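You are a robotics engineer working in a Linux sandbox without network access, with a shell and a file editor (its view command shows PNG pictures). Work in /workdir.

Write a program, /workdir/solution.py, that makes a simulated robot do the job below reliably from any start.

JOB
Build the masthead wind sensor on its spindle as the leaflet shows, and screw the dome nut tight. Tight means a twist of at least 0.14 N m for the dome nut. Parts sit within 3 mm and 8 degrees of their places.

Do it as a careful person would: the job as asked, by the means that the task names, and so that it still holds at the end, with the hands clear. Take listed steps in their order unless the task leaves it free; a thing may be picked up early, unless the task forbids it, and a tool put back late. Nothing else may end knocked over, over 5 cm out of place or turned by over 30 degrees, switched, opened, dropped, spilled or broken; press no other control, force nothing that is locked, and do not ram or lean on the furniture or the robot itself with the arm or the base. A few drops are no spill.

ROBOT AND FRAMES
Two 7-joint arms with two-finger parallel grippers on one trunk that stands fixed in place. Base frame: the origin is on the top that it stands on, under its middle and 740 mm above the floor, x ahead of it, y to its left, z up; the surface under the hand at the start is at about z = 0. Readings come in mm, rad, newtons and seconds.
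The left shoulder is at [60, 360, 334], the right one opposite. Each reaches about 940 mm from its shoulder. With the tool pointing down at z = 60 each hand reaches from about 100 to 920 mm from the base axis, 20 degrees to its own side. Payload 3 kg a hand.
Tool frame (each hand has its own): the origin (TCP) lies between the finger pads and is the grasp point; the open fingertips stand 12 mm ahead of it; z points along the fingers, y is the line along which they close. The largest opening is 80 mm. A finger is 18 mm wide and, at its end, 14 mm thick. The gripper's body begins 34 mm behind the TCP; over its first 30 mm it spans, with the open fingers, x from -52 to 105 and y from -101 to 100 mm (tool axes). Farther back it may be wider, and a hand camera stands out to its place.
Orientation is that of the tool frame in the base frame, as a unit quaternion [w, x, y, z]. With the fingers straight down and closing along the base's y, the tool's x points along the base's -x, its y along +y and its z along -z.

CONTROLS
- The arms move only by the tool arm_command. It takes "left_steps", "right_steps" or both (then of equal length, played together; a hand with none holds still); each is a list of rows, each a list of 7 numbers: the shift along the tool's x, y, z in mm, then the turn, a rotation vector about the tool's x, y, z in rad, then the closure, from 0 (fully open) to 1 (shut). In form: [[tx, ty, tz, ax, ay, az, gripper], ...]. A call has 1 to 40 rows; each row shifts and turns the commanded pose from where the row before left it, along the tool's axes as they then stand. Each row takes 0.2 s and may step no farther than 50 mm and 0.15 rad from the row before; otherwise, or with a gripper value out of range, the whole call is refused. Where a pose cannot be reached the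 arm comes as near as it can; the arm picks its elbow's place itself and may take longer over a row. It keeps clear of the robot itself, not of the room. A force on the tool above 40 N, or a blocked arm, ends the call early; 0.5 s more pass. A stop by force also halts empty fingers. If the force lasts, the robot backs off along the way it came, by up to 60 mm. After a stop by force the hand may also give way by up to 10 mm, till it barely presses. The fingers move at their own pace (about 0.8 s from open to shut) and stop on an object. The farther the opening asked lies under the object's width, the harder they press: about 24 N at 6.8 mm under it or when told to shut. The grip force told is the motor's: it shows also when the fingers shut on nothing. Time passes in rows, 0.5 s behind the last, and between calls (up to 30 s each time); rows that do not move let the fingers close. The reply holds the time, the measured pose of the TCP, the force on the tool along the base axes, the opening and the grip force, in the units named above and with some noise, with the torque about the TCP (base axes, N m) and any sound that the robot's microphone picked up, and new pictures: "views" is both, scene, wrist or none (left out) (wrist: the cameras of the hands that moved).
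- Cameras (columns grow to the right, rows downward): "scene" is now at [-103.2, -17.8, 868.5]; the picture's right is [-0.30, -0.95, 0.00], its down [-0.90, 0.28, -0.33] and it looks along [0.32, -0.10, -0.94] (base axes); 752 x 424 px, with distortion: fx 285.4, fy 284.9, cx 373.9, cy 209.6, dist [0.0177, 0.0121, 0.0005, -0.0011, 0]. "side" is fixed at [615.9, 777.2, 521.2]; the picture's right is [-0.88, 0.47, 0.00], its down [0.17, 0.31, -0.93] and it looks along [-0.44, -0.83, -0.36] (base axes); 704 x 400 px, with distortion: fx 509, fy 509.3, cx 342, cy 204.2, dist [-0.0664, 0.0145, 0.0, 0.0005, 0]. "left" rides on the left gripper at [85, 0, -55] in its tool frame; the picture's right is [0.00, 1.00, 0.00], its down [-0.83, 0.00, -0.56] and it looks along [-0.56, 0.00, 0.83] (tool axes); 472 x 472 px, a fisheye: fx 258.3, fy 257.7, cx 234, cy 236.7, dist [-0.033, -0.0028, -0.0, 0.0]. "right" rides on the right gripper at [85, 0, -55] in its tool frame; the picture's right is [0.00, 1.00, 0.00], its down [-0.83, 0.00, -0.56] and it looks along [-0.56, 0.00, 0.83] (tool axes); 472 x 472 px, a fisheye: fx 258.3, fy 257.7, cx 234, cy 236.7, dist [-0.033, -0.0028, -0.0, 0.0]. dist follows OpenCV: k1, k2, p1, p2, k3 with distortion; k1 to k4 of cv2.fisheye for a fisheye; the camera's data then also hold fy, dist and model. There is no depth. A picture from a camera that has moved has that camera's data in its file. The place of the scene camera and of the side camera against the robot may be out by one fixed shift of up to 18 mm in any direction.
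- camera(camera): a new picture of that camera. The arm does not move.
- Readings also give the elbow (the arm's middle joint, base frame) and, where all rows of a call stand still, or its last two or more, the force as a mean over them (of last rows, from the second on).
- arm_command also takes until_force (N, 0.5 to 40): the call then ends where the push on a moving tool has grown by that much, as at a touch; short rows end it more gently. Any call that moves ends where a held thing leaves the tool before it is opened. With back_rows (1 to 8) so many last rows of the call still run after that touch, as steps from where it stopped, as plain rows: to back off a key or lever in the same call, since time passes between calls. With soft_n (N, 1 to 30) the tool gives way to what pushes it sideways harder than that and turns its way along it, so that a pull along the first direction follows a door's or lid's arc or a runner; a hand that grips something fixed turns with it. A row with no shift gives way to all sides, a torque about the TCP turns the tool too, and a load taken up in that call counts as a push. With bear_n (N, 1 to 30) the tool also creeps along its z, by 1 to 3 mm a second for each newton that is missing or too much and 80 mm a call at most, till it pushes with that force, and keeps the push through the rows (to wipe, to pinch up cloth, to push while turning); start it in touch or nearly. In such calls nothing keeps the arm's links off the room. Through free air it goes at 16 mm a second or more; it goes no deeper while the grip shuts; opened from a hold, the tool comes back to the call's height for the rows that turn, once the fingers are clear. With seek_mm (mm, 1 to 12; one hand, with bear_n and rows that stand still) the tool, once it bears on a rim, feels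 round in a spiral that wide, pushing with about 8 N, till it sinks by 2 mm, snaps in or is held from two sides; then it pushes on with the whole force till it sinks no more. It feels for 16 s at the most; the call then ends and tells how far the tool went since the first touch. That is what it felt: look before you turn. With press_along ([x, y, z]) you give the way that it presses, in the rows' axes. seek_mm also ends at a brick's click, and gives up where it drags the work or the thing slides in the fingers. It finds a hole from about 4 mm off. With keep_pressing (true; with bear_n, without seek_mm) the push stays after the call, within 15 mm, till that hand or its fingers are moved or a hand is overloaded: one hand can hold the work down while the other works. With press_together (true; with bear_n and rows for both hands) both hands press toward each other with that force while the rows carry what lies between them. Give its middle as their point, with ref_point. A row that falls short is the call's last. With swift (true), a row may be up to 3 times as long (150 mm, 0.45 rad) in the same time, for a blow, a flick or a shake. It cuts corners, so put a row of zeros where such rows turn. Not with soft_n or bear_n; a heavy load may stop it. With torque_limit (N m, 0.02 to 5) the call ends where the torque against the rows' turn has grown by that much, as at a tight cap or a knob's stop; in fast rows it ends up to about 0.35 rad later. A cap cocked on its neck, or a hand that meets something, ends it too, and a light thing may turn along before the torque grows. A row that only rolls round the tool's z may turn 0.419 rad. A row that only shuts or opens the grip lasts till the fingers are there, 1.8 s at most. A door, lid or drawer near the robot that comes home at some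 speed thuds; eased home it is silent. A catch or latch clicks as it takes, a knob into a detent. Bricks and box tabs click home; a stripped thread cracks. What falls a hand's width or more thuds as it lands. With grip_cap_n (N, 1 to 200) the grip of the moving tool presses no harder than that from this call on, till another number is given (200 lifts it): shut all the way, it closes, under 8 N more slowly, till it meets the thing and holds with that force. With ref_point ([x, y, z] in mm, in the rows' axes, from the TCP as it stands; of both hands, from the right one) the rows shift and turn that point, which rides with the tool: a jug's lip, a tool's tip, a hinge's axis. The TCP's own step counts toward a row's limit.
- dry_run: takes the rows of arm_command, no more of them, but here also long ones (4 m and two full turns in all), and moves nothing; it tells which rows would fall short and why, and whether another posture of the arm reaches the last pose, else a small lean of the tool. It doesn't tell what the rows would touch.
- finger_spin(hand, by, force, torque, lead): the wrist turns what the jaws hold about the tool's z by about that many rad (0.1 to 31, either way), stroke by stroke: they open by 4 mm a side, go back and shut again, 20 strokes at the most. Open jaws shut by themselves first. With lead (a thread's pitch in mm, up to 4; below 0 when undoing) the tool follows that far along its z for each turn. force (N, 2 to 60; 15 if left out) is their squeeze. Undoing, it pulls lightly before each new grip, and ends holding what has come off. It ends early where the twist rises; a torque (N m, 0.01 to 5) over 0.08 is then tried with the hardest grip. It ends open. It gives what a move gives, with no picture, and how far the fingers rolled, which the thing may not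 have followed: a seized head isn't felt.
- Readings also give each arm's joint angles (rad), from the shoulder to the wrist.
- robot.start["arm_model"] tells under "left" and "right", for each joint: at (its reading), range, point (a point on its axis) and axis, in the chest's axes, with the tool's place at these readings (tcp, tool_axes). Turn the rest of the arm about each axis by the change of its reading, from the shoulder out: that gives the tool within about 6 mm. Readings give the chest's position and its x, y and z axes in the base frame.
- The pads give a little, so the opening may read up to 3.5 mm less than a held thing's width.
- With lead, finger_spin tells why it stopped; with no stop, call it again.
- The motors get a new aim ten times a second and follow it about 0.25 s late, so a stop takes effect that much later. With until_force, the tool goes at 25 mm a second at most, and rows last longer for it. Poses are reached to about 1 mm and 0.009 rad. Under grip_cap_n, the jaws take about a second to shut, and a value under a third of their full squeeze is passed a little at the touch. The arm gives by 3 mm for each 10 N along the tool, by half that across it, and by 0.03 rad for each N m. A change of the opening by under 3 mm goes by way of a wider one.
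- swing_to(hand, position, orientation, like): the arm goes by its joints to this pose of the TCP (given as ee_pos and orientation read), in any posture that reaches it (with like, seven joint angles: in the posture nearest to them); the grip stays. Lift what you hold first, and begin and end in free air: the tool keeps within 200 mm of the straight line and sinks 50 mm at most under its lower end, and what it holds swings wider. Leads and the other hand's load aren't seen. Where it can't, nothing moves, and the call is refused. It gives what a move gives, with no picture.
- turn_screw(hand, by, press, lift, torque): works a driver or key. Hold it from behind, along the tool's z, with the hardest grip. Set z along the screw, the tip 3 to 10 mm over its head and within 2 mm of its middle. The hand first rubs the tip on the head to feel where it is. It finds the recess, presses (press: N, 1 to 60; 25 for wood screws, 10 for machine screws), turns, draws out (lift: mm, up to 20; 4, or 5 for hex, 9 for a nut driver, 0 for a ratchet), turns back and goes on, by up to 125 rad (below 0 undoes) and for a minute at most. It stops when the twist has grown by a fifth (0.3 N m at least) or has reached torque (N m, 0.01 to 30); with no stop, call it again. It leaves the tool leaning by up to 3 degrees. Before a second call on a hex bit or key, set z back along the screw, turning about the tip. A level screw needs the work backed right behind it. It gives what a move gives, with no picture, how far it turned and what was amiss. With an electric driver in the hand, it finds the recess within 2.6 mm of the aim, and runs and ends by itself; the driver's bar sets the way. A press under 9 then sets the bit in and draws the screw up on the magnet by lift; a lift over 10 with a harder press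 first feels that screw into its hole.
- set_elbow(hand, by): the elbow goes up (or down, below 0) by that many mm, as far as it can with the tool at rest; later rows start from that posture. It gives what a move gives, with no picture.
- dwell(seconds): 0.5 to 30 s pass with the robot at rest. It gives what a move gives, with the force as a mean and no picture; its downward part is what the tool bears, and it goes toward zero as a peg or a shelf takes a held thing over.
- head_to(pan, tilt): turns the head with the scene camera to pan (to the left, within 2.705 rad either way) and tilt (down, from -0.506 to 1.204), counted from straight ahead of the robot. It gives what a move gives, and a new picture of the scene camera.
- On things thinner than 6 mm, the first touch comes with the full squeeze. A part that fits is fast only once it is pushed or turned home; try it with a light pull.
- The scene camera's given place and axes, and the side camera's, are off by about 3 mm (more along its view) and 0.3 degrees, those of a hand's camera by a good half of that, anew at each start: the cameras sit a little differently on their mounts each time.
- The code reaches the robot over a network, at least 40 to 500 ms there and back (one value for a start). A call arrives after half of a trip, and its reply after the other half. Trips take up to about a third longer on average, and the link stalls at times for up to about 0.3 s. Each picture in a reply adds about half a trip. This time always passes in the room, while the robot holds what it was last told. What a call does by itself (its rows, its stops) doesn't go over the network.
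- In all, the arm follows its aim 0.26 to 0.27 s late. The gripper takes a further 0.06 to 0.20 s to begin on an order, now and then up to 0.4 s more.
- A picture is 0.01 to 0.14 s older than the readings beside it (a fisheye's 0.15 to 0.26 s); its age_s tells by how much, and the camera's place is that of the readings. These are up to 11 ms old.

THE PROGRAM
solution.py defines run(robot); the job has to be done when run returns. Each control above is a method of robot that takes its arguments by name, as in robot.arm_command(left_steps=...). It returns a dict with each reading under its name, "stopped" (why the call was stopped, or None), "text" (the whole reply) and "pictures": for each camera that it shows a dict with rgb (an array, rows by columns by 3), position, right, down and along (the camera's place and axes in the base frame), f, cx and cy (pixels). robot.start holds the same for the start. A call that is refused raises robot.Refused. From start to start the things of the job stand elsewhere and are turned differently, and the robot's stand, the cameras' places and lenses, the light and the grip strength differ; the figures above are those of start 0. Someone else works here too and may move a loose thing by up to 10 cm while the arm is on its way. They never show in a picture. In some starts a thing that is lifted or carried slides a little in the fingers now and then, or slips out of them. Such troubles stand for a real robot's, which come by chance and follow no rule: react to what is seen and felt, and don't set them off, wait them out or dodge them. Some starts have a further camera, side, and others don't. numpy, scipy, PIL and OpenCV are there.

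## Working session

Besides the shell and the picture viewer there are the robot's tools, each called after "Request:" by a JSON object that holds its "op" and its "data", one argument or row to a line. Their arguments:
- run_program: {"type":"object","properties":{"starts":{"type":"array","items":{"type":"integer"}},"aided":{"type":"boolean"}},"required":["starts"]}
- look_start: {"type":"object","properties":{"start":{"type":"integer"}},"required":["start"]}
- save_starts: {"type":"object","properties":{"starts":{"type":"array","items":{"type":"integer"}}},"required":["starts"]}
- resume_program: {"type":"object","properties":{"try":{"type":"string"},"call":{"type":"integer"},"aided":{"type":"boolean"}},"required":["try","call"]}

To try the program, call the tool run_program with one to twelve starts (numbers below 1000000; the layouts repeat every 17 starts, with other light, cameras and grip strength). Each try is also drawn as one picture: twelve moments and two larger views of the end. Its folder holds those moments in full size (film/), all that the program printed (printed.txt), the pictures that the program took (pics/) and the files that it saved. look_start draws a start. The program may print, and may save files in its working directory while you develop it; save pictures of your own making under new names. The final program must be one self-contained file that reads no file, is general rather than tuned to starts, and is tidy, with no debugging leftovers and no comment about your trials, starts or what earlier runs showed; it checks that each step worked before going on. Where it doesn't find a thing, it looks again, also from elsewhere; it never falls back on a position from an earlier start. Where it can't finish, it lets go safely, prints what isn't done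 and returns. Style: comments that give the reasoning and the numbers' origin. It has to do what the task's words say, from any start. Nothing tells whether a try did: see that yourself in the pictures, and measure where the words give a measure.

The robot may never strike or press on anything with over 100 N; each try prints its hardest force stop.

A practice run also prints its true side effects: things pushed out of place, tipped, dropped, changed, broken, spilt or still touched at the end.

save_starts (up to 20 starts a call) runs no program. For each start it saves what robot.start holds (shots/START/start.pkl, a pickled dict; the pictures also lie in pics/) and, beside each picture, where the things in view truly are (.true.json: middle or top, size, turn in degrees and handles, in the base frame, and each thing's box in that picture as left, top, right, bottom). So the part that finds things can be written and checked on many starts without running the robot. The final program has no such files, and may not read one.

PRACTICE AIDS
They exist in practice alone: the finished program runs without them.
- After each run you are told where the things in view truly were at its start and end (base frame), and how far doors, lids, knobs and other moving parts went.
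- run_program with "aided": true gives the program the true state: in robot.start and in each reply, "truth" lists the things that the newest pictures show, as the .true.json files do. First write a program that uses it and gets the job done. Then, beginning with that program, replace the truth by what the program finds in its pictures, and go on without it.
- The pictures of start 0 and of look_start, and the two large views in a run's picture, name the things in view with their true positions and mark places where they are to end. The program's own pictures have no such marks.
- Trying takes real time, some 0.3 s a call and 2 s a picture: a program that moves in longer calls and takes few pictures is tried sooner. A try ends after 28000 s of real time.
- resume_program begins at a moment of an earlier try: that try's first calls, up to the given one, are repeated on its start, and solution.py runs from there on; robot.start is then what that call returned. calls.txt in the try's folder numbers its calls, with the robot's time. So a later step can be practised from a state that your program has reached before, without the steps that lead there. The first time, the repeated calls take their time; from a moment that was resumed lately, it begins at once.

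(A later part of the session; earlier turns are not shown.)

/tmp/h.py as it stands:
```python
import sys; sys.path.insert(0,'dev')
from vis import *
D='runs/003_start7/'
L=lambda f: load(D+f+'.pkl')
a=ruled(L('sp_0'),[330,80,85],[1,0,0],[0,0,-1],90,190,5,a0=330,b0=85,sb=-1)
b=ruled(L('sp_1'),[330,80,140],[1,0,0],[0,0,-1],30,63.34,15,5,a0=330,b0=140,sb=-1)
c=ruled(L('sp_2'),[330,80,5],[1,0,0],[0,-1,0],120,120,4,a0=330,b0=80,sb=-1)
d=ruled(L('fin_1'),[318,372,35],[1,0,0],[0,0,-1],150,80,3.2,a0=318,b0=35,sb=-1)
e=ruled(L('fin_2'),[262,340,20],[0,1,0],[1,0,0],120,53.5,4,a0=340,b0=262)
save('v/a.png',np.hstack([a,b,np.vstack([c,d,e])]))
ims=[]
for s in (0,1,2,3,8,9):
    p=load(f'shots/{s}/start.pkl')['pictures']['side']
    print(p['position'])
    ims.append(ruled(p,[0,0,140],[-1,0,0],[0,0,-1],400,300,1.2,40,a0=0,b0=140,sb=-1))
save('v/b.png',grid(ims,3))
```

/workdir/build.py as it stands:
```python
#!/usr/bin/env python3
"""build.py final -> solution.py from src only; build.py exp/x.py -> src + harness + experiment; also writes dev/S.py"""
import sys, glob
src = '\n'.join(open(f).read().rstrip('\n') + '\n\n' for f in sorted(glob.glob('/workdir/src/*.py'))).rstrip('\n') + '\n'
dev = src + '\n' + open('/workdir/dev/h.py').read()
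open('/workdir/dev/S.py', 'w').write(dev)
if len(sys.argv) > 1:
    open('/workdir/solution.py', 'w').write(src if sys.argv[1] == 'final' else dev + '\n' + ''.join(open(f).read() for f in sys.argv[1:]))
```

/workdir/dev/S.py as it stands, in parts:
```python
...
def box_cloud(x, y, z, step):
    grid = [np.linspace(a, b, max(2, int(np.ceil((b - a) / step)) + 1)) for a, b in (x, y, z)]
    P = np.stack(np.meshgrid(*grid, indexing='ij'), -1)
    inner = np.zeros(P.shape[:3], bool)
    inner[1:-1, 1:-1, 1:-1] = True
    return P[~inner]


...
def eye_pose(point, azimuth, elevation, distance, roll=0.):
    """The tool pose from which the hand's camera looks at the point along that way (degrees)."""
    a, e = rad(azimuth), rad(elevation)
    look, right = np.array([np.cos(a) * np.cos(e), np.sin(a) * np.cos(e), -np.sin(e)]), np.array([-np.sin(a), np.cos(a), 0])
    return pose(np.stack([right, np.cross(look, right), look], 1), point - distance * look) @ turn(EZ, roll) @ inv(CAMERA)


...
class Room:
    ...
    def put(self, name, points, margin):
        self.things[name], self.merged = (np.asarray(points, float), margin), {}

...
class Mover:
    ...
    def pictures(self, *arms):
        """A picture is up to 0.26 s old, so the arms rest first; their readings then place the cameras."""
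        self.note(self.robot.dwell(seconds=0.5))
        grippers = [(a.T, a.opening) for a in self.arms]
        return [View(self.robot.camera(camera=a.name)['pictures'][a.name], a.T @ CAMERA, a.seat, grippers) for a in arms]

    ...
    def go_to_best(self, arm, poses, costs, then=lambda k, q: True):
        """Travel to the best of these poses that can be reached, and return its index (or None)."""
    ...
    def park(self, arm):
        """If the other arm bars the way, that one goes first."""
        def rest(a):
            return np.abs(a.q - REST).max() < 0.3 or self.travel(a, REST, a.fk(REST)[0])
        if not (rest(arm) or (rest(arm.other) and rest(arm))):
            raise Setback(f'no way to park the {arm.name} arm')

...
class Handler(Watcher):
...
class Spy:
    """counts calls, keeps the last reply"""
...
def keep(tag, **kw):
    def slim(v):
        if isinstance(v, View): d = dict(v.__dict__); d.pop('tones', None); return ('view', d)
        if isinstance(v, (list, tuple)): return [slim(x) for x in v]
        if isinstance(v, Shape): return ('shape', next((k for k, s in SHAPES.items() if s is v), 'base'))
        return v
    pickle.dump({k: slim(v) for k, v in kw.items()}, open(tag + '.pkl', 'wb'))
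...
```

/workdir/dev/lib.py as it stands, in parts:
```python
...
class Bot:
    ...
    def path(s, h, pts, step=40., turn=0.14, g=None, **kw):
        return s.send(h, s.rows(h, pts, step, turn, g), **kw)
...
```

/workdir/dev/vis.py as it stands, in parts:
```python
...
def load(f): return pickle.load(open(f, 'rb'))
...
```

```bash
cd /workdir && cat src/e_look.py src/f_hands.py
```

```text
# ---------------------------------------------------------------------------------------------
# Looking: where the things are, and where a camera has to be to see them
# ---------------------------------------------------------------------------------------------
class Part:
    def __init__(self, name, kind, T):
        self.name, self.kind, self.shape, self.T = name, kind, SHAPES[kind], T
        self.mounted = False

    @property
    def middle(self):
        return apply(self.T, self.shape.mid)


class Watcher(Mover):
    def __init__(self, robot):
        super().__init__(robot)
        self.parts, self.base = {}, None

    def set_part(self, part, T):
        part.T, self.parts[part.name] = T, part
        self.room.put(part.name, apply(T, part.shape.cloud), 2.5)

    def set_base(self, T):
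        self.base = T
        self.room.put('base', apply(T, np.vstack([box_cloud((-42, 42), (-50, 50), (0, 7), 5), tube_cloud((0, 0, 5), (0, 0, HOUSING_TOP), 19.5, 4)])), 2)
        self.room.put('spindle', apply(T, tube_cloud((0, 0, HOUSING_TOP), (0, 0, SPINDLE_TOP), 4, 3)), 2.5)

    def blockers(self, part=None):
        return [(BASE, self.base)] + [(p.shape, p.T) for p in self.parts.values() if p is not part]

    def vantage(self, arm, point, rate, distances, skip=()):
        """Take the hand's camera to the place round `point` that rate(azimuth, elevation, distance,
        roll) finds cheapest, among those with a free line of sight. False if there is none."""
        wishes = np.array([(a, e, d, r) for a in range(-180, 180, 15) for d in distances
                           for e, r in ((15, 180), (28, 180), (42, 180), (56, 180), (72, 180), (85, 0), (65, 0), (45, 0))])
        poses = np.array([eye_pose(point, *w) for w in wishes])
        eyes = (poses @ CAMERA)[:, :3, 3]
        sight = point + np.linspace(0.25, 0.9, 14)[:, None] * (eyes - point)[:, None]
        hand = HAND_BALLS[:, :3] @ poses[:, :3, :3].transpose(0, 2, 1) + poses[:, None, :3, 3]
        ok = np.flatnonzero((self.room.ball_gap(sight, 6., skip) > 0) & (arm.other.gap_to(hand, HAND_BALLS[:, 3]) > 18))
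        ok = ok[self.room.hand_gap(poses[ok], arm.opening, far=12.) > 8]
        costs = np.array([rate(*w) for w in wishes[ok]])
        return self.go_to_best(arm, poses[ok], costs) is not None

    def calibrate(self):
        """Each camera sits a millimetre or two off its nominal place, which is more than the play of
        a bore on the spindle. Pictures of the base from several sides tell the seats and the base's pose."""
        found, views = [], {}
        for arm in self.arms:
            self.park(arm.other)
            views[arm], centre = [], apply(self.base, (0, 0, 70))
            for wish in ((-80, 56, 180), (-135, 28, 180), (-30, 28, 180), (-100, 45, 0)):
                def rate(a, e, d, r):
                    return (abs(wrap(a - arm.side * wish[0])) + 2 * abs(e - wish[1]) + abs(r - wish[2]) / 3 + d / 3) / 40
                if self.vantage(arm, centre, rate, (170, 210), ('base', 'spindle')):
                    views[arm] += self.pictures(arm)
            T, score = fit(BASE, self.base, views[arm], (8, 8, 0.01, 0.01, 0.01, 5), COARSE + FINE, self.blockers()[1:], arm.seat)
            if len(views[arm]) < 3 or score < 0.5:
                raise Setback('the base was not seen well enough')
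            found.append(T)
        self.set_base(shift(*np.mean([T[:2, 3] for T in found], 0), 0) @ turn(EZ, heading(sum(T[:3, 0] for T in found))))
        for arm in self.arms:
            fit(BASE, self.base, views[arm], (0.01,) * 6, FINE, self.blockers()[1:], arm.seat)

# ---------------------------------------------------------------------------------------------
# Handling: taking a part up, and bringing it to its place
# ---------------------------------------------------------------------------------------------
HOVER = 45.          # mm over a grasp: the part is then in the middle of the hand's picture
PLAY = 7.            # mm between each open finger and the part


def grasps_of(kind):
    """(tool pose in the part's frame, width between the pads, cost) for each way to hold a part."""
    if kind == 'cup arm':
        # Across the cup's rim, from its open side, with the camera beyond the cup and so off the spindle.
        return [(shift(*CUP_MIDDLE) @ turn(EX, -90) @ turn(EZ, roll) @ shift(0, 0, 2.5) @ DOWN @ turn(EZ, 180) @ turn(EY, -lean),
                 2 * CUP_RADIUS, abs(roll) / 30 + abs(lean - 10) / 40) for roll in (0, 15, -15, 30, -30) for lean in (10, 0, 20)]
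    if kind == 'nose weight':
        # By the bar, close to the peg, with the fingertips just over the hub's deck.
        return [(shift(14 + lean / 5, 0, 13) @ DOWN @ turn(EY, lean), 8., abs(lean) / 30) for lean in (0, 12, -8)]
    if kind == 'tail fin':
        return [(shift(25 + lean / 5, 0, 7) @ DOWN @ turn(EY, lean), 8., abs(lean) / 30) for lean in (0, 15, -10)]
    # Round parts are held across their drum. The two lowest sit so far down the spindle that it
    # would meet the palm; leaning by 42 degrees lets it pass between the palm and the camera.
    width = 2 * SHAPES[kind].solids[0].corners[:, 0].max()
    leans = {'vane hub': ((42, 0),), 'spacer collar': ((42, 0),), 'cup hub': ((0, 0), (42, 0.5)), 'dome nut': ((0, 0),)}[kind]
    return [(turn(EZ, a) @ shift(0, 0, (5 if kind == 'dome nut' else 1.8) + 12 * np.cos(rad(lean)) + 9 * np.sin(rad(lean))) @ DOWN @ turn(EY, lean), width, cost)
            for a in range(0, 360, 10) for lean, cost in leans]


class Plan:
    """One arm's way to take a part and to set it down."""

    def __init__(self, arm, grasp, width, goal, q_take, q_set):
        self.arm, self.grasp, self.width, self.goal, self.q_take, self.q_set = arm, grasp, width, goal, q_take, q_set


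class Handler(Watcher):
    def stroke(self, arm, q, poses):
        """The postures along straight rows from posture q through the poses, if they are clear."""
        path = arm.follow(q, poses)
        return path if path is not None and self.arm_gap(arm, path, True).min() > 0 else None

    def plan(self, part, goals, rise, touched):
        """The cheapest way to take the part and lower it by `rise` mm into one of the goals, which
        are (pose, cost). `touched` names the things that the fingers come close to there."""
        grasps = grasps_of(part.kind)
        G, opening = np.array([g for g, _, _ in grasps]), grasps[0][1] + 2 * PLAY
        take = part.T @ G
        gap = np.min([self.room.hand_gap(shift(0, 0, h) @ take, opening, (part.name,), 8.) for h in (0, 20)]
                     + [self.room.hand_gap(shift(0, 0, HOVER) @ take, 80, (part.name,), 8.)], 0)
        free = np.flatnonzero(gap > 0)
        pairs = np.array([(i, j) for i in free for j in range(len(goals))], int).reshape(-1, 2)
        put = np.array([goals[j][0] @ G[i] for i, j in pairs]).reshape(-1, 4, 4)
        ok = np.min([self.room.hand_gap(shift(0, 0, h) @ put, opening, (part.name, *touched), 1.) for h in (0, rise / 2)], 0) > 0
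        pairs, put = pairs[ok], put[ok]
        if not len(pairs):
            return None
        options = []
        for arm in self.arms:
            q_take, take_cost = self.postures(arm, shift(0, 0, HOVER) @ take[free], True)
            q_set, set_cost = self.postures(arm, shift(0, 0, rise) @ put, True)
            for (i, j), T, q, cost in zip(pairs, put, q_set, set_cost):
                k = np.searchsorted(free, i)
                cost += take_cost[k] + grasps[i][2] + goals[j][1] + (8 - gap[i]) / 8 + 0.15 * np.abs(q - q_take[k]).max()
                cost += max(0, -arm.side * (part.middle - self.base[:3, 3])[1]) / 300       # reaching across
                options.append((cost, Plan(arm, G[i], grasps[i][1], goals[j][0], q_take[k], q)))
        for cost, p in sorted(options, key=lambda o: o[0])[:40]:
            if (np.isfinite(cost) and self.stroke(p.arm, p.q_take, [part.T @ p.grasp]) is not None
                    and self.stroke(p.arm, p.q_set, [p.goal @ p.grasp]) is not None):
                return p
        return None

    def reach(self, arm, q, T):
        """Travel to T; the other arm is parked first if it is in the way."""
        if self.arm_gap(arm, q)[0] < 40 or not self.travel(arm, q, T):
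            self.park(arm.other)
            if not self.travel(arm, q, T):
                raise Setback('no way through the air')

    def observe(self, worker, path, point, keys, bar=None):
        """Bring the other hand's camera to where it sees the key points past the working hand, from
        another side than that hand's own camera: two such views give depth as well."""
        arm, own = worker.other, (worker.aim @ CAMERA)[:3, 3] - point
        T = worker.fk(path[len(path) // 3])[0]

        def rate(a, e, d, r):
            eye = (eye_pose(point, a, e, d, r) @ CAMERA)[:3, 3]
            return 4 * hand_hides(T, worker.opening, eye, keys, 2.).mean() + 3 * (1 - np.sin(rad(angle(eye - point, own)))) + d / 80 + abs(e - 25) / 40 + (0 if bar is None else 2 * abs(unit(eye - point) @ bar))
        worker.claim = path[::max(1, len(path) // 3)]
        try:
            return self.vantage(arm, point, rate, (160, 210, 270, 340), ('spindle',))
        finally:
            worker.claim = None
```

```bash
cd /workdir && cat dev/h.py exp/common.py
```

```text
# dev harness, appended after the src pieces
import pickle, time, sys, os, copy
from PIL import Image
np.set_printoptions(precision=2, suppress=True, linewidth=170)
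class Spy:
    """counts calls, keeps the last reply"""
    def __init__(s, robot, n=0): s.r, s.n, s.start, s.Refused, s.last, s.truth = robot, n, robot.start, robot.Refused, robot.start, robot.start.get('truth')
    def __getattr__(s, k):
        f = getattr(s.r, k)
        def g(**kw):
            s.n += 1
            r = f(**kw)
            if 'clock' in r: s.last = r
            if r.get('truth'): s.truth = r['truth']
            if r.get('stopped'): print('   [%d] %s stopped: %s' % (s.n, k, r['stopped']))
            if 'sound' in r and r['sound']: print('   [%d] sound: %s' % (s.n, r['sound']))
            return r
        return g
def checkpoint(job, tag):
    r = job.robot; job.robot = None
    shapes = {n: p.shape for n, p in job.parts.items()}
    d = {k: v for k, v in job.__dict__.items() if k not in ('parts', 'room', 'arms', 'left', 'right', 'robot')}
    d['_parts'] = [{k: v for k, v in p.__dict__.items() if k != 'shape'} for p in job.parts.values()]
    d['_things'] = job.room.things
    d['_arms'] = [{k: v for k, v in a.__dict__.items() if k != 'other'} for a in job.arms]
    d['_n'] = r.n
    pickle.dump(d, open(f'ck_{tag}.pkl', 'wb')); job.robot = r
    print(f'== checkpoint {tag} at call {r.n} clock {r.last.get("clock")}', flush=True)
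def restore(cls, robot, path):
    d = pickle.load(open(path, 'rb')); job = cls.__new__(cls)
    job.room = Room(); job.room.things = d.pop('_things'); job.parts = {}
    for pd in d.pop('_parts'):
        p = Part(pd['name'], pd['kind'], pd['T']); p.__dict__.update(pd); job.parts[p.name] = p
    arms = []
    for ad in d.pop('_arms'):
        a = Arm.__new__(Arm); a.claim = None; a.__dict__.update(ad); arms.append(a)
    job.arms = job.left, job.right = arms; arms[0].other, arms[1].other = arms[1], arms[0]
    job.robot = Spy(robot, d.pop('_n')) if robot is not None else None; job.__dict__.update(d)
    return job
def truth_pose(t):
    c = shift(*t['centre']) @ turn(EZ, t['yaw']); n = t['name']
    if n == 'cup arm': return c @ turn(EY, -14) @ turn(EX, 88) @ shift(-28.7, 5.5, -4)
    if n == 'nose weight': return c @ turn(EY, 16.5) @ shift(-24, 0, 1.2) if t['tilt'] < 45 else c @ turn(EX, 90) @ shift(-24, 0, 1.2)
    if n == 'tail fin': return c @ turn(EY, 2.3) @ shift(-58.3, 0, -9.5)
    return shift(*t['centre'][:2], t['foot_top_z'][0]) @ turn(EZ, t['yaw'])
def truth_survey(job, truth):
    T = {t['name']: t for t in truth}; f = np.array(T['tail fin']['centre'], float)
    B = np.array([f[0] + 2, f[1] - 292, 0]); job.set_base(shift(*B))
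    job.room.put('racks', B + np.vstack([box_cloud((-73, -48), (207, 310), (0, 24), 5), box_cloud((-33, -8), (-352, -188), (0, 24), 5)]), 2)
    L = T['leaflet']; TL = shift(*L['centre'][:2], 0) @ turn(EZ, L['yaw'] + 90)
    P = box_cloud((0, 10), (-210, 210), (0, 265), 14); P[:, 0] += -97 + P[:, 2] * 0.47
    job.room.put('leaflet', apply(TL, np.vstack([P, box_cloud((-60, 97), (-180, 180), (0, 10), 30)])), 10)
    k = 0
    for t in truth:
        if t['name'] == 'leaflet': continue
        n = t['name']
        if n == 'cup arm': k += 1; n += f' {k}'
        job.set_part(Part(n, t['name'], None), truth_pose(t))
def overlay(view, items, centre=None, fov=130, n=480, g=0.65):
    """virtual pinhole crop around centre with model edges"""
    if centre is None: centre = apply(items[0][1], items[0][0].mid)
    eye = view.T[:3, 3]; a = unit(centre - eye); up = EZ if abs(a[2]) < 0.97 else -view.T[:3, 1]
    r = unit(np.cross(a, up)); d = np.cross(a, r); s = n / fov; D = norm(centre - eye)
    t = (np.arange(n) + .5) / s - fov / 2
    m = view.project(centre + t[None, :, None] * r + t[:, None, None] * d)
    im = (255 * (read(view.rgb, m) / 255.) ** g).astype(np.uint8).copy()
    for (shape, T), col in zip(items, [(255, 0, 255), (0, 255, 255), (255, 255, 0), (0, 255, 0)] * 4):
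        i = shape.edges_seen(apply(inv(T), eye)); P = apply(T, shape.points[i]); P = P[view.shows(P)] - eye
        P = P * (D / (P @ a))[:, None]
        for x, y in zip((P @ r + fov / 2) * s, (P @ d + fov / 2) * s):
            if 0 <= x < n and 0 <= y < n: im[int(y), int(x)] = col; im[int(y), min(int(x) + 1, n - 1)] = col
    return im
def sheet(f, ims, n=3):
    ims = list(ims)
    while len(ims) % n and len(ims) > n: ims.append(np.zeros_like(ims[0]))
    Image.fromarray(np.vstack([np.hstack(ims[i:i + n]) for i in range(0, len(ims), n)])).save(f)
def keep(tag, **kw):
    def slim(v):
        if isinstance(v, View): d = dict(v.__dict__); d.pop('tones', None); return ('view', d)
        if isinstance(v, (list, tuple)): return [slim(x) for x in v]
        if isinstance(v, Shape): return ('shape', next((k for k, s in SHAPES.items() if s is v), 'base'))
        return v
    pickle.dump({k: slim(v) for k, v in kw.items()}, open(tag + '.pkl', 'wb'))
def unkeep(f):
    def fat(v):
        if isinstance(v, tuple) and v[0] == 'view':
            d = v[1]
            w = View(dict(rgb=d['rgb'], f=d['focal'][0], fy=d['focal'][1], cx=d['centre'][0], cy=d['centre'][1], dist=d['dist']), d['mount'], np.zeros(6), d['grippers'])
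            w.T = d['T']; return w
        if isinstance(v, tuple) and v[0] == 'shape': return SHAPES.get(v[1], BASE)
        if isinstance(v, list): return [fat(x) for x in v]
        return v
    return {k: fat(v) for k, v in pickle.load(open(f, 'rb')).items()}
def show(job, arm, tag=''):
    r = job.robot.last
    print(f'[{job.robot.n}]', tag, arm.name, 't', r['clock'], arm.T[:3, 3].round(1), 'F', arm.force, 'Tq', r[arm.name + '_torque'], 'open', arm.opening, r[arm.name + '_grip_force'], r['stopped'] or '', flush=True)
def diff(A, B):
    return f'd={(A[:3, 3] - B[:3, 3]).round(2)} r={deg(rotvec(A[:3, :3] @ B[:3, :3].T)).round(1)}'
def truth_of(job, name):
    return [{k: t[k] for k in ('centre', 'yaw', 'tilt')} for t in job.robot.truth or [] if t['name'] == name]
def take(job, part, p):
    arm = p.arm
    job.reach(arm, p.q_take, shift(0, 0, HOVER) @ part.T @ p.grasp)
    job.grip(arm, 80)
    v, = job.pictures(arm)
    T, s = fit(part.shape, part.T, [v], (4, 4, 0.5, 2, 2, 6), COARSE + FINE, job.blockers(part))
    print('hover fit', diff(T, part.T), s); ims = [overlay(v, [(part.shape, T)])]
    job.set_part(part, T)
    job.grip(arm, p.width + 2 * PLAY)
    job.move(arm, T @ p.grasp, step=12); show(job, arm, 'down')
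    job.grip(arm, 0); show(job, arm, 'shut')
    arm.held = inv(arm.T) @ T
    job.move(arm, shift(0, 0, HOVER) @ arm.aim, step=15); show(job, arm, 'up')
    v, = job.pictures(arm)
    T, s = fit(part.shape, arm.T @ arm.held, [v], (1.5, 1.5, 1.5, 3, 3, 3), COARSE + FINE)
    print('held fit', diff(T, arm.T @ arm.held), s); ims.append(overlay(v, [(part.shape, T)]))
    arm.held = inv(arm.T) @ T; arm.load = apply(arm.held, part.shape.cloud); job.room.forget(part.name)
    return ims
def line_up(job, part, p, rise, gap, ims, point, target=None):
    arm = p.arm
    job.reach(arm, p.q_set, shift(0, 0, rise) @ p.goal @ p.grasp)
    path = job.stroke(arm, arm.q, [shift(0, 0, gap) @ p.goal @ p.grasp, p.goal @ p.grasp])
    keys = apply(shift(0, 0, gap) @ p.goal, part.shape.cloud); keys = keys[norm(keys - point, axis=1) < 25][::4]
    t0 = time.process_time(); print('observer', job.observe(arm, path, point, keys, p.goal[:3, 0] if target else None), time.process_time() - t0)
    for h in (rise, gap):
        job.move(arm, shift(0, 0, h) @ p.goal @ inv(arm.held), step=15); show(job, arm, 'hover')
        vs = job.pictures(arm, arm.other)
        T, s = fit(part.shape, arm.T @ arm.held, vs, (1.5, 1.5, 1.5, 3, 3, 3), COARSE + FINE, job.blockers(part))
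        print('2view fit', diff(T, arm.T @ arm.held), s, 'single', [diff(fit(part.shape, T, [v], (1.5, 1.5, 1.5, 3, 3, 3), FINE, job.blockers(part))[0], T) for v in vs])
        arm.held = inv(arm.T) @ T
        items = [(part.shape, T), (BASE, job.base)]
        if target is not None:
            H, s = fit(target.shape, target.T, vs, (.3, .3, .5, .3, .3, 5), COARSE + FINE, [b for b in job.blockers(target) if b[1] is not part.T] + [(part.shape, T)])
            print('target fit', diff(H, target.T), s); p.goal = H @ inv(target.T) @ p.goal; job.set_part(target, H); items[1] = (target.shape, H)
    keep('lineup_' + part.name.replace(' ', ''), vs=vs, T=T)
    ims += [overlay(v, items, point, 100) for v in vs]

def lower(job, p, hs, force=8):
    arm = p.arm; goal = p.goal @ inv(arm.held)
    for h in hs:
        r = job.move(arm, shift(0, 0, h) @ goal, step=4, until_force=force); show(job, arm, f'to {h}'); print('    ', diff(arm.T @ arm.held, p.goal))
        if r['stopped']: break
def release(job, part, p, rise, ims, back=None):
    arm = p.arm; T = arm.T @ arm.held
    job.grip(arm, p.width + 2 * PLAY); arm.load = None; job.set_part(part, T); show(job, arm, 'opened')
    job.move(arm, shift(0, 0, rise) @ arm.aim if back is None else arm.aim @ shift(0, 0, -back), step=15)
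    vs = job.pictures(arm, arm.other)
    T2, s = fit(part.shape, T, vs, (1, 1, 2, 2, 2, 8), COARSE + FINE, job.blockers(part)); job.set_part(part, T2)
    print('released', diff(T2, p.goal), s, truth_of(job, part.kind)); ims += [overlay(v, [(part.shape, T2)]) for v in vs]
def socket(hub, k, n): return hub.T @ turn(EZ, 360 * k / n) @ shift(SOCKET_RADIUS, 0, HUB_DECK + 1.0)
def resume(robot, path, cls=None):
    job = restore(cls or Handler, robot, '/workdir/runs/' + path)
    p = None
    if hasattr(job, 'p'):
        p = Plan.__new__(Plan); p.__dict__.update(job.p); p.arm = getattr(job, p.arm)
    return job, p
def push(job, p, steps, tag='push'):
    arm = p.arm
    for d in steps:
        r = job.move(arm, shift(0, 0, d) @ arm.aim); show(job, arm, f'{tag} {d}'); print('    ', diff(arm.T @ arm.held, p.goal), [l for l in r['text'].split('\n') if 'sound' in l or 'click' in l or 'hear' in l])
def peek(job, arm, point, az, el, d=(130, 160, 200), skip=('spindle',), roll=None):
    ok = job.vantage(arm, point, lambda a, e, dd, r: (abs(wrap(a - az)) + 2 * abs(e - el) + dd / 3) / 20, d, skip)
    return job.pictures(arm)[0]
```

```bash
cd /workdir && for i in 1 2 3 4 5 6 7 8; do echo "## x$i"; cat exp/x$i.py; done; cat dev/vis.py
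```

```text
## x1
def take(job, part, p):
    arm = p.arm
    job.grip(arm, 80)
    job.reach(arm, p.q_take, shift(0, 0, HOVER) @ part.T @ p.grasp)
    v = job.picture(arm)
    T, s = fit(part.shape, part.T, [v], (4, 4, 0.5, 2, 2, 6), COARSE + FINE, job.blockers(part))
    print('hover fit', diff(T, part.T), s); ims = [overlay(v, [(part.shape, T)])]
    job.set_part(part, T)
    job.grip(arm, p.width + 2 * PLAY)
    job.move(arm, T @ p.grasp, step=12); show(job, arm, 'down')
    job.grip(arm, 0); show(job, arm, 'shut')
    arm.held = inv(arm.T) @ T
    job.move(arm, shift(0, 0, HOVER) @ arm.aim, step=15); show(job, arm, 'up')
    v = job.picture(arm)
    T, s = fit(part.shape, arm.T @ arm.held, [v], (1.5, 1.5, 1.5, 3, 3, 3), COARSE + FINE)
    print('held fit', diff(T, arm.T @ arm.held), s); ims.append(overlay(v, [(part.shape, T)]))
    arm.held = inv(arm.T) @ T; arm.load = apply(arm.held, part.shape.cloud); job.room.forget(part.name)
    return ims
def line_up(job, part, p, rise, gap, ims, point, target=None):
    arm = p.arm
    job.reach(arm, p.q_set, shift(0, 0, rise) @ p.goal @ p.grasp)
    path = job.stroke(arm, arm.q, [shift(0, 0, gap) @ p.goal @ p.grasp, p.goal @ p.grasp])
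    keys = apply(shift(0, 0, gap) @ p.goal, part.shape.cloud); keys = keys[norm(keys - point, axis=1) < 25][::4]
    print('observer', job.observe(arm, path, point, keys))
    for k in range(2):
        job.move(arm, shift(0, 0, gap) @ p.goal @ inv(arm.held), step=15); show(job, arm, 'hover')
        vs = [job.picture(a) for a in (arm, arm.other)]
        T, s = fit(part.shape, arm.T @ arm.held, vs, (1.5, 1.5, 1.5, 3, 3, 3), COARSE + FINE, job.blockers(part))
        print('2view fit', diff(T, arm.T @ arm.held), s, 'single', [diff(fit(part.shape, T, [v], (1.5, 1.5, 1.5, 3, 3, 3), FINE, job.blockers(part))[0], T) for v in vs])
        arm.held = inv(arm.T) @ T
        items = [(part.shape, T), (BASE, job.base)]
        if target is not None:
            H, s = fit(target.shape, target.T, vs, (.3, .3, .5, .3, .3, 5), COARSE + FINE, job.blockers(target)[:1] + [(part.shape, T)])
            print('target fit', diff(H, target.T), s); p.goal = H @ inv(target.T) @ p.goal; job.set_part(target, H); items[1] = (target.shape, H)
    keep('lineup_' + part.name.replace(' ', ''), vs=vs, T=T)
    ims += [overlay(v, items, point, 100) for v in vs]
def run(robot):
    job = Handler(Spy(robot)); truth_survey(job, robot.start['truth']); t0 = time.time()
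    job.calibrate()
    print('base', job.base[:3, 3], [(a.bias, a.seat[:3], deg(a.seat[3:])) for a in job.arms], time.time() - t0)
    checkpoint(job, 'cal')
    part = job.parts['vane hub']; seat = job.base @ shift(0, 0, HOUSING_TOP)
    gap = SPINDLE_TOP - HOUSING_TOP + 4; rise = gap + 30; t0 = time.process_time()
    p = job.plan(part, [(seat @ turn(EZ, a), 0) for a in (90, -90)], rise, ('base',)); print('plan', p and p.arm.name, time.process_time() - t0)
    ims = take(job, part, p); arm = p.arm
    line_up(job, part, p, rise, gap, ims, apply(job.base, (0, 0, SPINDLE_TOP + 5)))
    job.p = dict(p.__dict__, arm=arm.name); checkpoint(job, 'hub_hover')
    goal = p.goal @ inv(arm.held)
    for h in (gap - 3, gap - 6, gap - 10, gap - 20, 40, 10, 3, -3):
        r = job.move(arm, shift(0, 0, h) @ goal, step=4, until_force=8); show(job, arm, f'to {h}'); print('    ', diff(arm.T @ arm.held, p.goal))
        if r['stopped']: print(r['text']); break
    vs = [job.picture(a) for a in (arm, arm.other)]; ims += [overlay(v, [(part.shape, arm.T @ arm.held), (BASE, job.base)]) for v in vs]
    sheet('a.png', ims)
    checkpoint(job, 'hub_down')
## x2
def run(robot):
    job = Handler(Spy(robot)); truth_survey(job, robot.start['truth']); t0 = time.time()
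    job.calibrate()
    print('base', job.base[:3, 3], [(a.seat[:3], deg(a.seat[3:])) for a in job.arms], time.time() - t0)
    checkpoint(job, 'cal')
    part = hub = job.parts['vane hub']; seat = job.base @ shift(0, 0, HOUSING_TOP)
    gap = SPINDLE_TOP - HOUSING_TOP + 4; rise = gap + 30
    p = job.plan(part, [(seat @ turn(EZ, a), 0) for a in (90, -90)], rise, ('base',))
    ims = take(job, part, p); arm = p.arm
    line_up(job, part, p, rise, gap, ims, apply(job.base, (0, 0, SPINDLE_TOP + 5)))
    lower(job, p, (gap - 10, 3, -3))
    release(job, part, p, 50, ims); sheet('a.png', ims)
    checkpoint(job, 'hub')
    part = job.parts['nose weight']; gap = PEG_LENGTH + 4; rise = 70
    p = job.plan(part, [(min((socket(hub, k, 2) for k in (0, 1)), key=lambda T: T[1, 0]), 0)], rise, ('vane hub',))
    ims = take(job, part, p); arm = p.arm
    line_up(job, part, p, rise, gap, ims, apply(p.goal, (0, 0, 4)), hub)
    job.p = dict(p.__dict__, arm=arm.name); checkpoint(job, 'nose_hover')
    lower(job, p, (15, 13, 11, 9, 7, 5, 3, 1, -1, -3), 6)
    vs = job.pictures(arm, arm.other); ims += [overlay(v, [(part.shape, arm.T @ arm.held), (hub.shape, hub.T)]) for v in vs]
    sheet('b.png', ims); checkpoint(job, 'nose_down')
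## x3
def run(robot):
    job, p = resume(robot, '008_start3/ck_nose_down.pkl'); arm = p.arm; hub = job.parts['vane hub']; part = job.parts['nose weight']
    print(list(robot.start.keys()))
    push(job, p, [-1] * 7 + [1] * 7 + [1, 1, 1, 1, -1, -1, -1, -1])
    ims = []
    release(job, part, p, 50, ims); sheet('a.png', ims)
    checkpoint(job, 'nose')
## x4
def run(robot):
    job, p = resume(robot, '009_start3/ck_nose.pkl'); hub = job.parts['vane hub']; part = job.parts['nose weight']; L, R = job.arms
    job.park(L); P = part.T[:3, 3]; ims = []
    vs = [peek(job, R, P, 180, 15), peek(job, R, P, 0, 15)]
    T, s = fit(part.shape, part.T, vs, (1, 1, 2, 3, 3, 8), COARSE + FINE, job.blockers(part)); print('nose', diff(T, p.goal), s); job.set_part(part, T)
    ims += [overlay(v, [(part.shape, T), (hub.shape, hub.T)], P, 80) for v in vs] + [overlay(vs[0], [], P, 50)]
    keep('before', vs=vs)
    job.grip(R, 0)
    cands = np.array([p.goal @ shift(9.5, 0, 7.2) @ turn(EZ, a) @ shift(-1.3, 0, 14.9) @ DOWN @ turn(EY, 42) for a in (90, -90)])
    k = job.go_to_best(R, shift(0, 0, 30) @ cands, np.zeros(2)); print(k)
    job.move(R, shift(0, 0, 6) @ cands[k]); job.move(R, shift(0, 0, -6) @ cands[k], step=2, until_force=2); show(job, R, 'touch')
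    for i in range(9):
        r = job.move(R, shift(0, 0, -1) @ R.aim); show(job, R, 'press'); print('      ', (R.T @ inv(cands[k]))[2, 3].round(2), (R.T[2, 3] - cands[k][2, 3]).round(2), [l for l in r['text'].split('\n') if ':' not in l or 'sound' in l])
    job.move(R, shift(0, 0, 30) @ cands[k]); job.grip(R, 80)
    vs = [peek(job, R, P, 180, 15), peek(job, R, P, 0, 15)]
    T, s = fit(part.shape, part.T, vs, (1, 1, 2, 3, 3, 8), COARSE + FINE, job.blockers(part)); print('nose', diff(T, p.goal), s, truth_of(job, 'nose weight')); job.set_part(part, T)
    ims += [overlay(v, [(part.shape, T), (hub.shape, hub.T)], P, 80) for v in vs] + [overlay(vs[0], [], P, 50)]
    sheet('a.png', ims); keep('after', vs=vs)
    checkpoint(job, 'nose')
## x5
def run(robot):
    job, p = resume(robot, '010_start3/ck_nose.pkl'); hub = job.parts['vane hub']; L, R = job.arms
    part = job.parts['tail fin']; gap = PEG_LENGTH + 4; rise = 80; t0 = time.process_time()
    p = job.plan(part, [(max((socket(hub, k, 2) for k in (0, 1)), key=lambda T: T[1, 0]), 0)], rise, ('vane hub',)); print('plan', time.process_time() - t0)
    ims = take(job, part, p); arm = p.arm
    line_up(job, part, p, rise, gap, ims, apply(p.goal, (0, 0, 4)), hub)
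    lower(job, p, (10, 4, 2, 1, 0, -1, -2), 4)
    release(job, part, p, 75, ims); sheet('fin.png', ims); checkpoint(job, 'fin')
    for name, z, touched in (('spacer collar', HOUSING_TOP + HUB_HEIGHT, ('vane hub', 'nose weight', 'tail fin')), ('cup hub', HOUSING_TOP + HUB_HEIGHT + COLLAR_HEIGHT, ('spacer collar',))):
        part = job.parts[name]; seat = job.base @ shift(0, 0, z); gap = SPINDLE_TOP - z + 4; rise = gap + 30; t0 = time.process_time()
        p = job.plan(part, [(seat @ turn(EZ, a), 0) for a in (60, 180, -60)], rise, touched); print('plan', name, time.process_time() - t0)
        ims = take(job, part, p); arm = p.arm
        line_up(job, part, p, rise, gap, ims, apply(job.base, (0, 0, SPINDLE_TOP + 5)))
        lower(job, p, (gap - 10, 3, -3), 5)
        release(job, part, p, 50, ims); sheet(name[-3:] + '.png', ims); checkpoint(job, name[-3:])
    hub = part; part = job.parts['cup arm 2']; gap = PEG_LENGTH + 4; rise = 60
    p = job.plan(part, [(min((socket(hub, k, 3) for k in (0, 1, 2)), key=lambda T: T[0, 0]), 0)], rise, ('cup hub',))
    ims = take(job, part, p); arm = p.arm
    line_up(job, part, p, rise, gap, ims, apply(p.goal, (0, 0, 4)), hub)
    job.p = dict(p.__dict__, arm=arm.name); checkpoint(job, 'cup_hover')
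    lower(job, p, (10, 4, 2, 1, 0, -1, -2), 4)
    push(job, p, [-1] * 5 + [1] * 7 + [-1] * 2)
    release(job, part, p, 75, ims, 40); sheet('cup.png', ims); checkpoint(job, 'cup')
## x6
def fork(job, hub, part, by):
    axis = job.base[:3, 3]; best = []
    for arm in job.arms:
        for flip in (0, 180):
            T0 = part.T @ shift(13.5, 0, 13) @ turn(EZ, flip) @ DOWN
            T0 = pose((turn(EZ, heading(part.T[:3, 0]) + flip) @ DOWN)[:3, :3], T0[:3, 3])
            arc = [about(axis, turn(EZ, a)) @ T0 for a in np.linspace(0, by, 13)]
            q, c = job.postures(arm, shift(0, 0, 45) @ T0, True)
            if np.isfinite(c[0]) and job.stroke(arm, q[0], arc + [shift(0, 0, 45) @ arc[-1]]) is not None: best.append((c[0], arm, q[0], arc))
    print([(round(b[0], 2), b[1].name) for b in best])
    _, arm, q, arc = min(best, key=lambda b: b[0])
    job.park(arm.other)
    job.reach(arm, q, shift(0, 0, 45) @ arc[0]); job.grip(arm, 20); job.move(arm, arc[0], step=10, until_force=5); show(job, arm, 'fork')
    job.grip(arm, 10); show(job, arm, 'fork shut'); job.move(arm, *arc[1:]); show(job, arm, 'turned'); job.grip(arm, 20); job.move(arm, shift(0, 0, 45) @ arc[-1]); job.grip(arm, 80)
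    for p in job.parts.values():
        if p is hub or (p.mounted and p.kind == 'cup arm'): job.set_part(p, about(axis, turn(EZ, by)) @ p.T)
    v, = job.pictures(arm)
    T, s = fit(part.shape, part.T, [v], (1, 1, 1, 2, 2, 8), COARSE + FINE, job.blockers(part)); print('after fork', diff(T, part.T), s, [truth_of(job, n) for n in ('cup hub', 'vane hub', 'cup arm')])
    H, s = fit(hub.shape, hub.T, [v], (.3, .3, .3, .3, .3, 8), COARSE + FINE, job.blockers(hub)); print('hub', diff(H, hub.T), s); job.set_part(part, T); job.set_part(hub, H)
    return [overlay(v, [(part.shape, T), (hub.shape, H)])]
def run(robot):
    job, p = resume(robot, '013_start3/ck_cup.pkl'); hub = job.parts['cup hub']; L, R = job.arms
    last = job.parts["cup arm 2"]; last.mounted = True; job.park(R)
    for name in ('cup arm 1', 'cup arm 3'):
        ims = fork(job, hub, last, -120)
        part = job.parts[name]; gap = PEG_LENGTH + 4; rise = 60
        p = job.plan(part, [(min((socket(hub, k, 3) for k in (0, 1, 2)), key=lambda T: T[0, 0]), 0)], rise, ('cup hub',))
        ims += take(job, part, p); arm = p.arm
        line_up(job, part, p, rise, gap, ims, apply(p.goal, (0, 0, 4)), hub)
        lower(job, p, (8, 2, -4), 4)
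        release(job, part, p, 75, ims, 40); part.mounted = True; job.park(arm.other); sheet(f'cup{name[-1]}.png', ims); checkpoint(job, 'cup' + name[-1]); last = part
    part = job.parts['dome nut']; z = HOUSING_TOP + 2 * HUB_HEIGHT + COLLAR_HEIGHT
    seat = job.base @ shift(0, 0, SPINDLE_TOP - 1); gap = 5; rise = 40
    p = job.plan(part, [(seat, 0)], rise, ('cup hub',))
    ims = take(job, part, p); arm = p.arm
    line_up(job, part, p, rise, gap, ims, apply(job.base, (0, 0, SPINDLE_TOP + 5)))
    lower(job, p, (0, -15), 5); sheet('nut.png', ims)
    job.p = dict(p.__dict__, arm=arm.name); checkpoint(job, 'nut_on')
## x7
def run(robot):
    job, p = resume(robot, '015_start3/ck_nut_on.pkl'); arm = p.arm; part = job.parts['dome nut']; ims = []
    for k in range(6):
        r = job.note(job.robot.finger_spin(hand=arm.name, by=12.6, force=15, torque=0.2, lead=1.25), arm); show(job, arm, 'spin')
        print([l for l in r['text'].split('\n') if not l.startswith(('left', 'right', 'chest', 'clock'))], [k for k in r if not k.startswith(('left', 'right', 'chest', 'clock'))], heading(arm.T[:3, 0]))
        vs = job.pictures(arm.other); print('   ', [truth_of(job, n) for n in ('dome nut', 'cup hub', 'vane hub')]); ims += [overlay(vs[0], [], apply(job.base, (0, 0, 140)), 120)]
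        if r['stopped'] or 'tight' in r['text']: break
    sheet('a.png', ims); checkpoint(job, 'nut')
## x8
def run(robot):
    job, p = resume(robot, '016_start3/ck_nut.pkl'); arm = p.arm
    T = shift(*job.base[:2, 3], 155) @ turn(EZ, heading(arm.T[:3, 0])) @ DOWN; arm.closure = 1 - 54 / 80
    job.move(arm, T); job.grip(arm, 0); show(job, arm, 'gripped')
    def tq():
        r = job.note(job.robot.dwell(seconds=1.5)); return r[arm.name + '_torque'][2], round(heading(arm.T[:3, 0]), 1)
    print(tq(), tq())
    for k in range(16):
        job.move(arm, arm.aim @ turn(EZ, 2)); t = tq(); print(k, t, round(heading(arm.aim[:3, 0]), 1))
        if abs(t[0]) > 0.3: break
    job.grip(arm, 46); job.pictures(arm.other); print([truth_of(job, n) for n in ('dome nut', 'cup hub', 'vane hub')])
    job.move(arm, shift(0, 0, 45) @ arm.aim); job.park(arm.other)
    # do the hubs still turn?
    axis = job.base[:3, 3]; T0 = about(axis, turn(EZ, 17)) @ shift(axis[0] + 122, axis[1], 112) @ turn(EZ, 180) @ DOWN
    job.room.forget('tail fin'); job.room.put('fin', apply(job.base @ shift(0, 0, 82) @ turn(EZ, 17) @ shift(13.7, 0, 0), SHAPES['tail fin'].cloud), 2)
    job.park(arm); arm = job.right
    print(job.go_to_best(arm, np.array([shift(0, 0, 70) @ T0]), np.zeros(1)))
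    job.grip(arm, 30); job.move(arm, T0, until_force=5); job.grip(arm, 6)
    for a in (10, 20, 30):
        job.move(arm, about(axis, turn(EZ, a)) @ T0, until_force=4); show(job, arm, 'fin')
    job.grip(arm, 30); job.move(arm, shift(0, 0, 70) @ arm.aim); v, = job.pictures(arm); print([truth_of(job, n) for n in ('dome nut', 'cup hub', 'vane hub')])
import numpy as np, cv2, pickle
from PIL import Image
def project(pic, P):
    P = np.asarray(P, float)
    d = P - np.asarray(pic['position'])
    x, y, z = d @ pic['right'], d @ pic['down'], d @ pic['along']
    k = pic['dist']
    if pic['model'] == 'fisheye':
        r = np.hypot(x, y) + 1e-9; th = np.arctan2(r, z); t2 = th * th
        s = th * (1 + t2 * (k[0] + t2 * (k[1] + t2 * (k[2] + t2 * k[3])))) / r
        a, b = x * s, y * s
    else:
        x, y = x / z, y / z; r2 = x * x + y * y
        s = 1 + r2 * (k[0] + r2 * (k[1] + r2 * k[4]))
        a = x * s + 2 * k[2] * x * y + k[3] * (r2 + 2 * x * x); b = y * s + k[2] * (r2 + 2 * y * y) + 2 * k[3] * x * y
    return np.stack([pic['f'] * a + pic['cx'], pic['fy'] * b + pic['cy']], -1)
def plane(pic, o, u, v, w, h, s, interp=cv2.INTER_CUBIC):
    a = (np.arange(int(w * s)) + .5) / s - w / 2; b = (np.arange(int(h * s)) + .5) / s - h / 2
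    P = np.asarray(o) + a[None, :, None] * np.asarray(u) + b[:, None, None] * np.asarray(v)
    m = project(pic, P).astype(np.float32)
    return cv2.remap(np.ascontiguousarray(pic['rgb']), m[..., 0], m[..., 1], interp)
def load(f): return pickle.load(open(f, 'rb'))
def gamma(im, g=0.6): return (255 * (im / 255.) ** g).astype(np.uint8)
def save(f, im): Image.fromarray(im).save(f)
def grid(ims, n):
    ims = list(ims)
    while len(ims) % n: ims.append(np.zeros_like(ims[0]))
    return np.vstack([np.hstack(ims[i:i + n]) for i in range(0, len(ims), n)])
def rays(pic, uv):
    uv = np.asarray(uv, np.float64).reshape(-1, 1, 2)
    K = np.array([[pic['f'], 0, pic['cx']], [0, pic['fy'], pic['cy']], [0, 0, 1.]])
    if pic['model'] == 'fisheye':
        n = cv2.fisheye.undistortPoints(uv, K, np.asarray(pic['dist'], float)).reshape(-1, 2)
    else:
        n = cv2.undistortPoints(uv, K, np.asarray(pic['dist'], float)).reshape(-1, 2)
    d = n[:, :1] * pic['right'] + n[:, 1:] * pic['down'] + pic['along']
    return d / np.linalg.norm(d, axis=1)[:, None]
def hit(pic, uv, z):
    d = rays(pic, uv); c = np.asarray(pic['position'])
    return c + d * ((z - c[2]) / d[:, 2])[:, None]
def virt(pic, P, fov_mm, n=400, up=(0, 0, 1), interp=cv2.INTER_CUBIC):
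    a = np.asarray(P, float) - pic['position']; a /= np.linalg.norm(a)
    r = np.cross(a, up); r /= np.linalg.norm(r); d = np.cross(a, r)
    return plane(pic, P, r, d, fov_mm, fov_mm, n / fov_mm + 1e-9, interp)
def ruled(pic, o, u, v, w, h, s, step=10, g=0.6, a0=0, b0=0, sb=1):
    im = gamma(plane(pic, o, u, v, w, h, s), g).copy()
    A = np.arange(np.ceil((a0 - w / 2) / step), (a0 + w / 2) / step) * step
    B = np.arange(np.ceil((b0 - h / 2) / step), (b0 + h / 2) / step) * step
    for a in A:
        x = int((a - a0 + w / 2) * s)
        cv2.putText(im, str(int(a)), (x - 8, 10), 0, .33, (255, 255, 0))
        for b in B:
            y = int((sb * (b - b0) + h / 2) * s); cv2.circle(im, (x, y), 1, (255, 0, 0), -1)
    for b in B:
        y = int((sb * (b - b0) + h / 2) * s); cv2.putText(im, str(int(b)), (0, y + 4), 0, .33, (255, 255, 0))
    return im
```

View /workdir/start0/pics/000_scene.png

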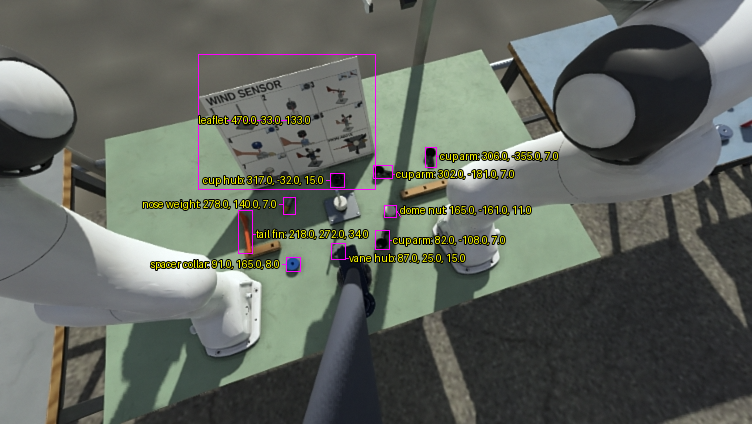

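```bash
cd /workdir && ls shots/0 shots/0/pics runs runs/017_start3 && cat shots/0/pics/000_scene.true.json | head -c 2500; ls v
```

```text
runs:
002_start2
003_start7
004_start5
005_start3
006_start3
007_start3
008_start3
009_start3
010_start3
011_start3
012_start3
013_start3
014_start3
015_start3
016_start3
017_start3

runs/017_start3:
calls.txt
film
film.png
pics
printed.txt
solution.py

shots/0:
pics
start.pkl

shots/0/pics:
000_left.json
000_left.png
000_left.true.json
000_right.json
000_right.png
000_right.true.json
000_scene.json
000_scene.png
000_scene.true.json
000_side.json
000_side.png
000_side.true.json
{"time_s": 0.0, "things": [{"name": "vane hub", "centre": [87.0, 25.0, 15.0], "size": [43.0, 43.0, 29.0], "yaw": 118.0, "tilt": 0, "foot_top_z": [0.0, 29.0], "box": [331, 243, 345, 259]}, {"name": "spacer collar", "centre": [91.0, 165.0, 8.0], "size": [38.0, 38.0, 16.0], "yaw": 43.0, "tilt": 0, "foot_top_z": [0.0, 16.0], "box": [286, 257, 300, 271]}, {"name": "cup hub", "centre": [317.0, -32.0, 15.0], "size": [43.0, 43.0, 29.0], "yaw": -93.0, "tilt": 0, "foot_top_z": [0.0, 29.0], "box": [330, 173, 344, 187]}, {"name": "tail fin", "centre": [218.0, 272.0, 34.0], "size": [124.0, 8.0, 56.0], "yaw": 0.0, "tilt": 2, "foot_top_z": [3.0, 64.0], "box": [238, 210, 252, 253]}, {"name": "nose weight", "centre": [278.0, 140.0, 7.0], "size": [57.0, 15.0, 26.0], "yaw": 136.0, "tilt": 16, "foot_top_z": [-14.0, 27.0], "box": [283, 197, 295, 214]}, {"name": "cup arm", "centre": [306.0, -355.0, 7.0], "size": [66.0, 19.0, 39.0], "yaw": -5.0, "tilt": 88, "foot_top_z": [-11.0, 25.0], "box": [425, 147, 436, 167]}, {"name": "cup arm", "centre": [302.0, -181.0, 7.0], "size": [66.0, 19.0, 39.0], "yaw": 70.0, "tilt": 88, "foot_top_z": [-11.0, 25.0], "box": [373, 165, 392, 178]}, {"name":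 "cup arm", "centre": [82.0, -108.0, 7.0], "size": [66.0, 19.0, 39.0], "yaw": 153.0, "tilt": 88, "foot_top_z": [-11.0, 25.0], "box": [375, 230, 389, 249]}, {"name": "dome nut", "centre": [165.0, -161.0, 11.0], "size": [36.0, 36.0, 21.0], "yaw": -70.0, "tilt": 0, "foot_top_z": [0.0, 21.0], "box": [384, 205, 396, 217]}, {"name": "leaflet", "centre": [470.0, 33.0, 133.0], "size": [420.0, 193.0, 265.0], "yaw": -88.0, "tilt": 0, "foot_top_z": [0.0, 265.0], "box": [198, 54, 375, 189]}]}a.png
b.png
scenes0.png
scenes1.png
scenes2.png
```

```bash
cd /workdir && cat > exp/x9.py <<'EOF'
def run(robot):
    job = Handler(Spy(robot)); truth = robot.start['truth']
    job.room.put('unknown', box_cloud((340, 800), (-420, 420), (0, 275), 30), 10)
    views = []
    for arm in job.arms:
        job.park(arm.other)
        for x, y in ((420, 230), (230, 320), (230, 80)):
            poses = np.array([eye_pose(np.array([x, arm.side * y, 0.]), a, 85, 410) for a in (0, -45 * arm.side, 45 * arm.side, -90 * arm.side)])
            k = job.go_to_best(arm, poses, np.array([0, .5, .5, 1.]))
            print(arm.name, x, y, k)
            if k is not None: views += job.pictures(arm)
    keep('survey', vs=views, truth=truth, last=job.robot.truth)
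    print(job.robot.n, job.robot.last['clock'])
EOF
python3 build.py exp/common.py exp/x9.py && cat > dev/fake.py <<'EOF'
"""kinematic stand-in for the robot, for planning tests"""
import sys; sys.path.insert(0, '/workdir/dev')
from S import *
import json
def load_start(n):
    st = pickle.load(open(f'/workdir/shots/{n}/start.pkl', 'rb'))
    things = {}
    for cam in ('scene', 'side', 'left', 'right'):
        f = f'/workdir/shots/{n}/pics/000_{cam}.true.json'
        if os.path.exists(f):
            for t in json.load(open(f))['things']: things[(t['name'], tuple(t['centre']))] = t
    st['truth'] = list(things.values())
    return st
if __name__ == '__main__':
    for n in range(17):
        st = load_start(n); print(n, len(st['truth']), st['left_ee_pos'], st['right_ee_pos'], st['chest position'], [(t['name'], t['centre'], t['tilt'], t['foot_top_z']) for t in st['truth'] if (t['name'], t['tilt']) not in (('cup arm', 88), ('nose weight', 16), ('nose weight', 17), ('tail fin', 2)) and (t['tilt'] or t['foot_top_z'][0])])
EOF
python3 dev/fake.py
```

```text
0 10 [668.8, 189.6, 423.5] [489.2, -245.8, 424.2] [-0.0, 0.0, 333.7] []
1 10 [500.6, 260.4, 412.4] [520.0, -120.9, 410.1] [0.1, -0.1, 334.1] []
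2 10 [608.1, 183.0, 372.9] [635.3, -258.4, 355.2] [-0.1, 0.0, 334.1] []
3 10 [515.9, 310.4, 383.8] [543.6, -157.1, 348.7] [-0.0, -0.2, 334.1] []
4 10 [483.5, 42.1, 423.8] [537.6, -375.7, 397.5] [0.1, -0.0, 333.9] [('nose weight', [228.0, 35.0, 12.0], 88, [-4.0, 28.0])]
5 10 [516.4, 231.3, 334.6] [518.8, -165.5, 353.8] [-0.2, -0.2, 333.9] [('cup arm', [286.0, -25.0, 9.0], 64, [-10.0, 29.0])]
6 10 [631.1, 236.8, 389.2] [513.7, -196.0, 329.0] [-0.0, 0.1, 333.9] []
7 10 [577.0, 232.9, 409.2] [514.8, -283.1, 403.0] [0.1, -0.0, 334.1] []
8 10 [605.6, 148.4, 396.7] [429.7, -364.7, 420.5] [0.0, -0.0, 334.0] []
9 10 [589.5, 249.1, 412.0] [618.7, -278.3, 333.6] [-0.0, -0.0, 334.0] []
10 10 [521.7, 157.5, 333.1] [552.6, -321.9, 390.6] [0.1, -0.1, 333.9] []
11 10 [479.4, 193.4, 390.3] [558.7, -232.0, 335.4] [0.0, 0.0, 334.0] []
12 10 [487.1, 176.3, 432.6] [519.1, -178.8, 366.9] [-0.2, -0.1, 334.0] []
13 10 [324.7, 461.5, 361.0] [484.8, 17.7, 418.3] [0.1, -0.2, 334.0] []
14 10 [540.3, 437.5, 418.2] [483.1, -44.3, 366.0] [0.1, -0.0, 334.0] [('nose weight', [311.0, 112.0, 10.0], 7, [-6.0, 27.0])]
15 10 [550.2, 287.8, 405.1] [613.5, -279.7, 368.7] [-0.1, 0.0, 334.3] []
16 10 [579.1, 208.3, 352.1] [599.6, -222.5, 370.3] [0.1, 0.0, 334.1] []
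```

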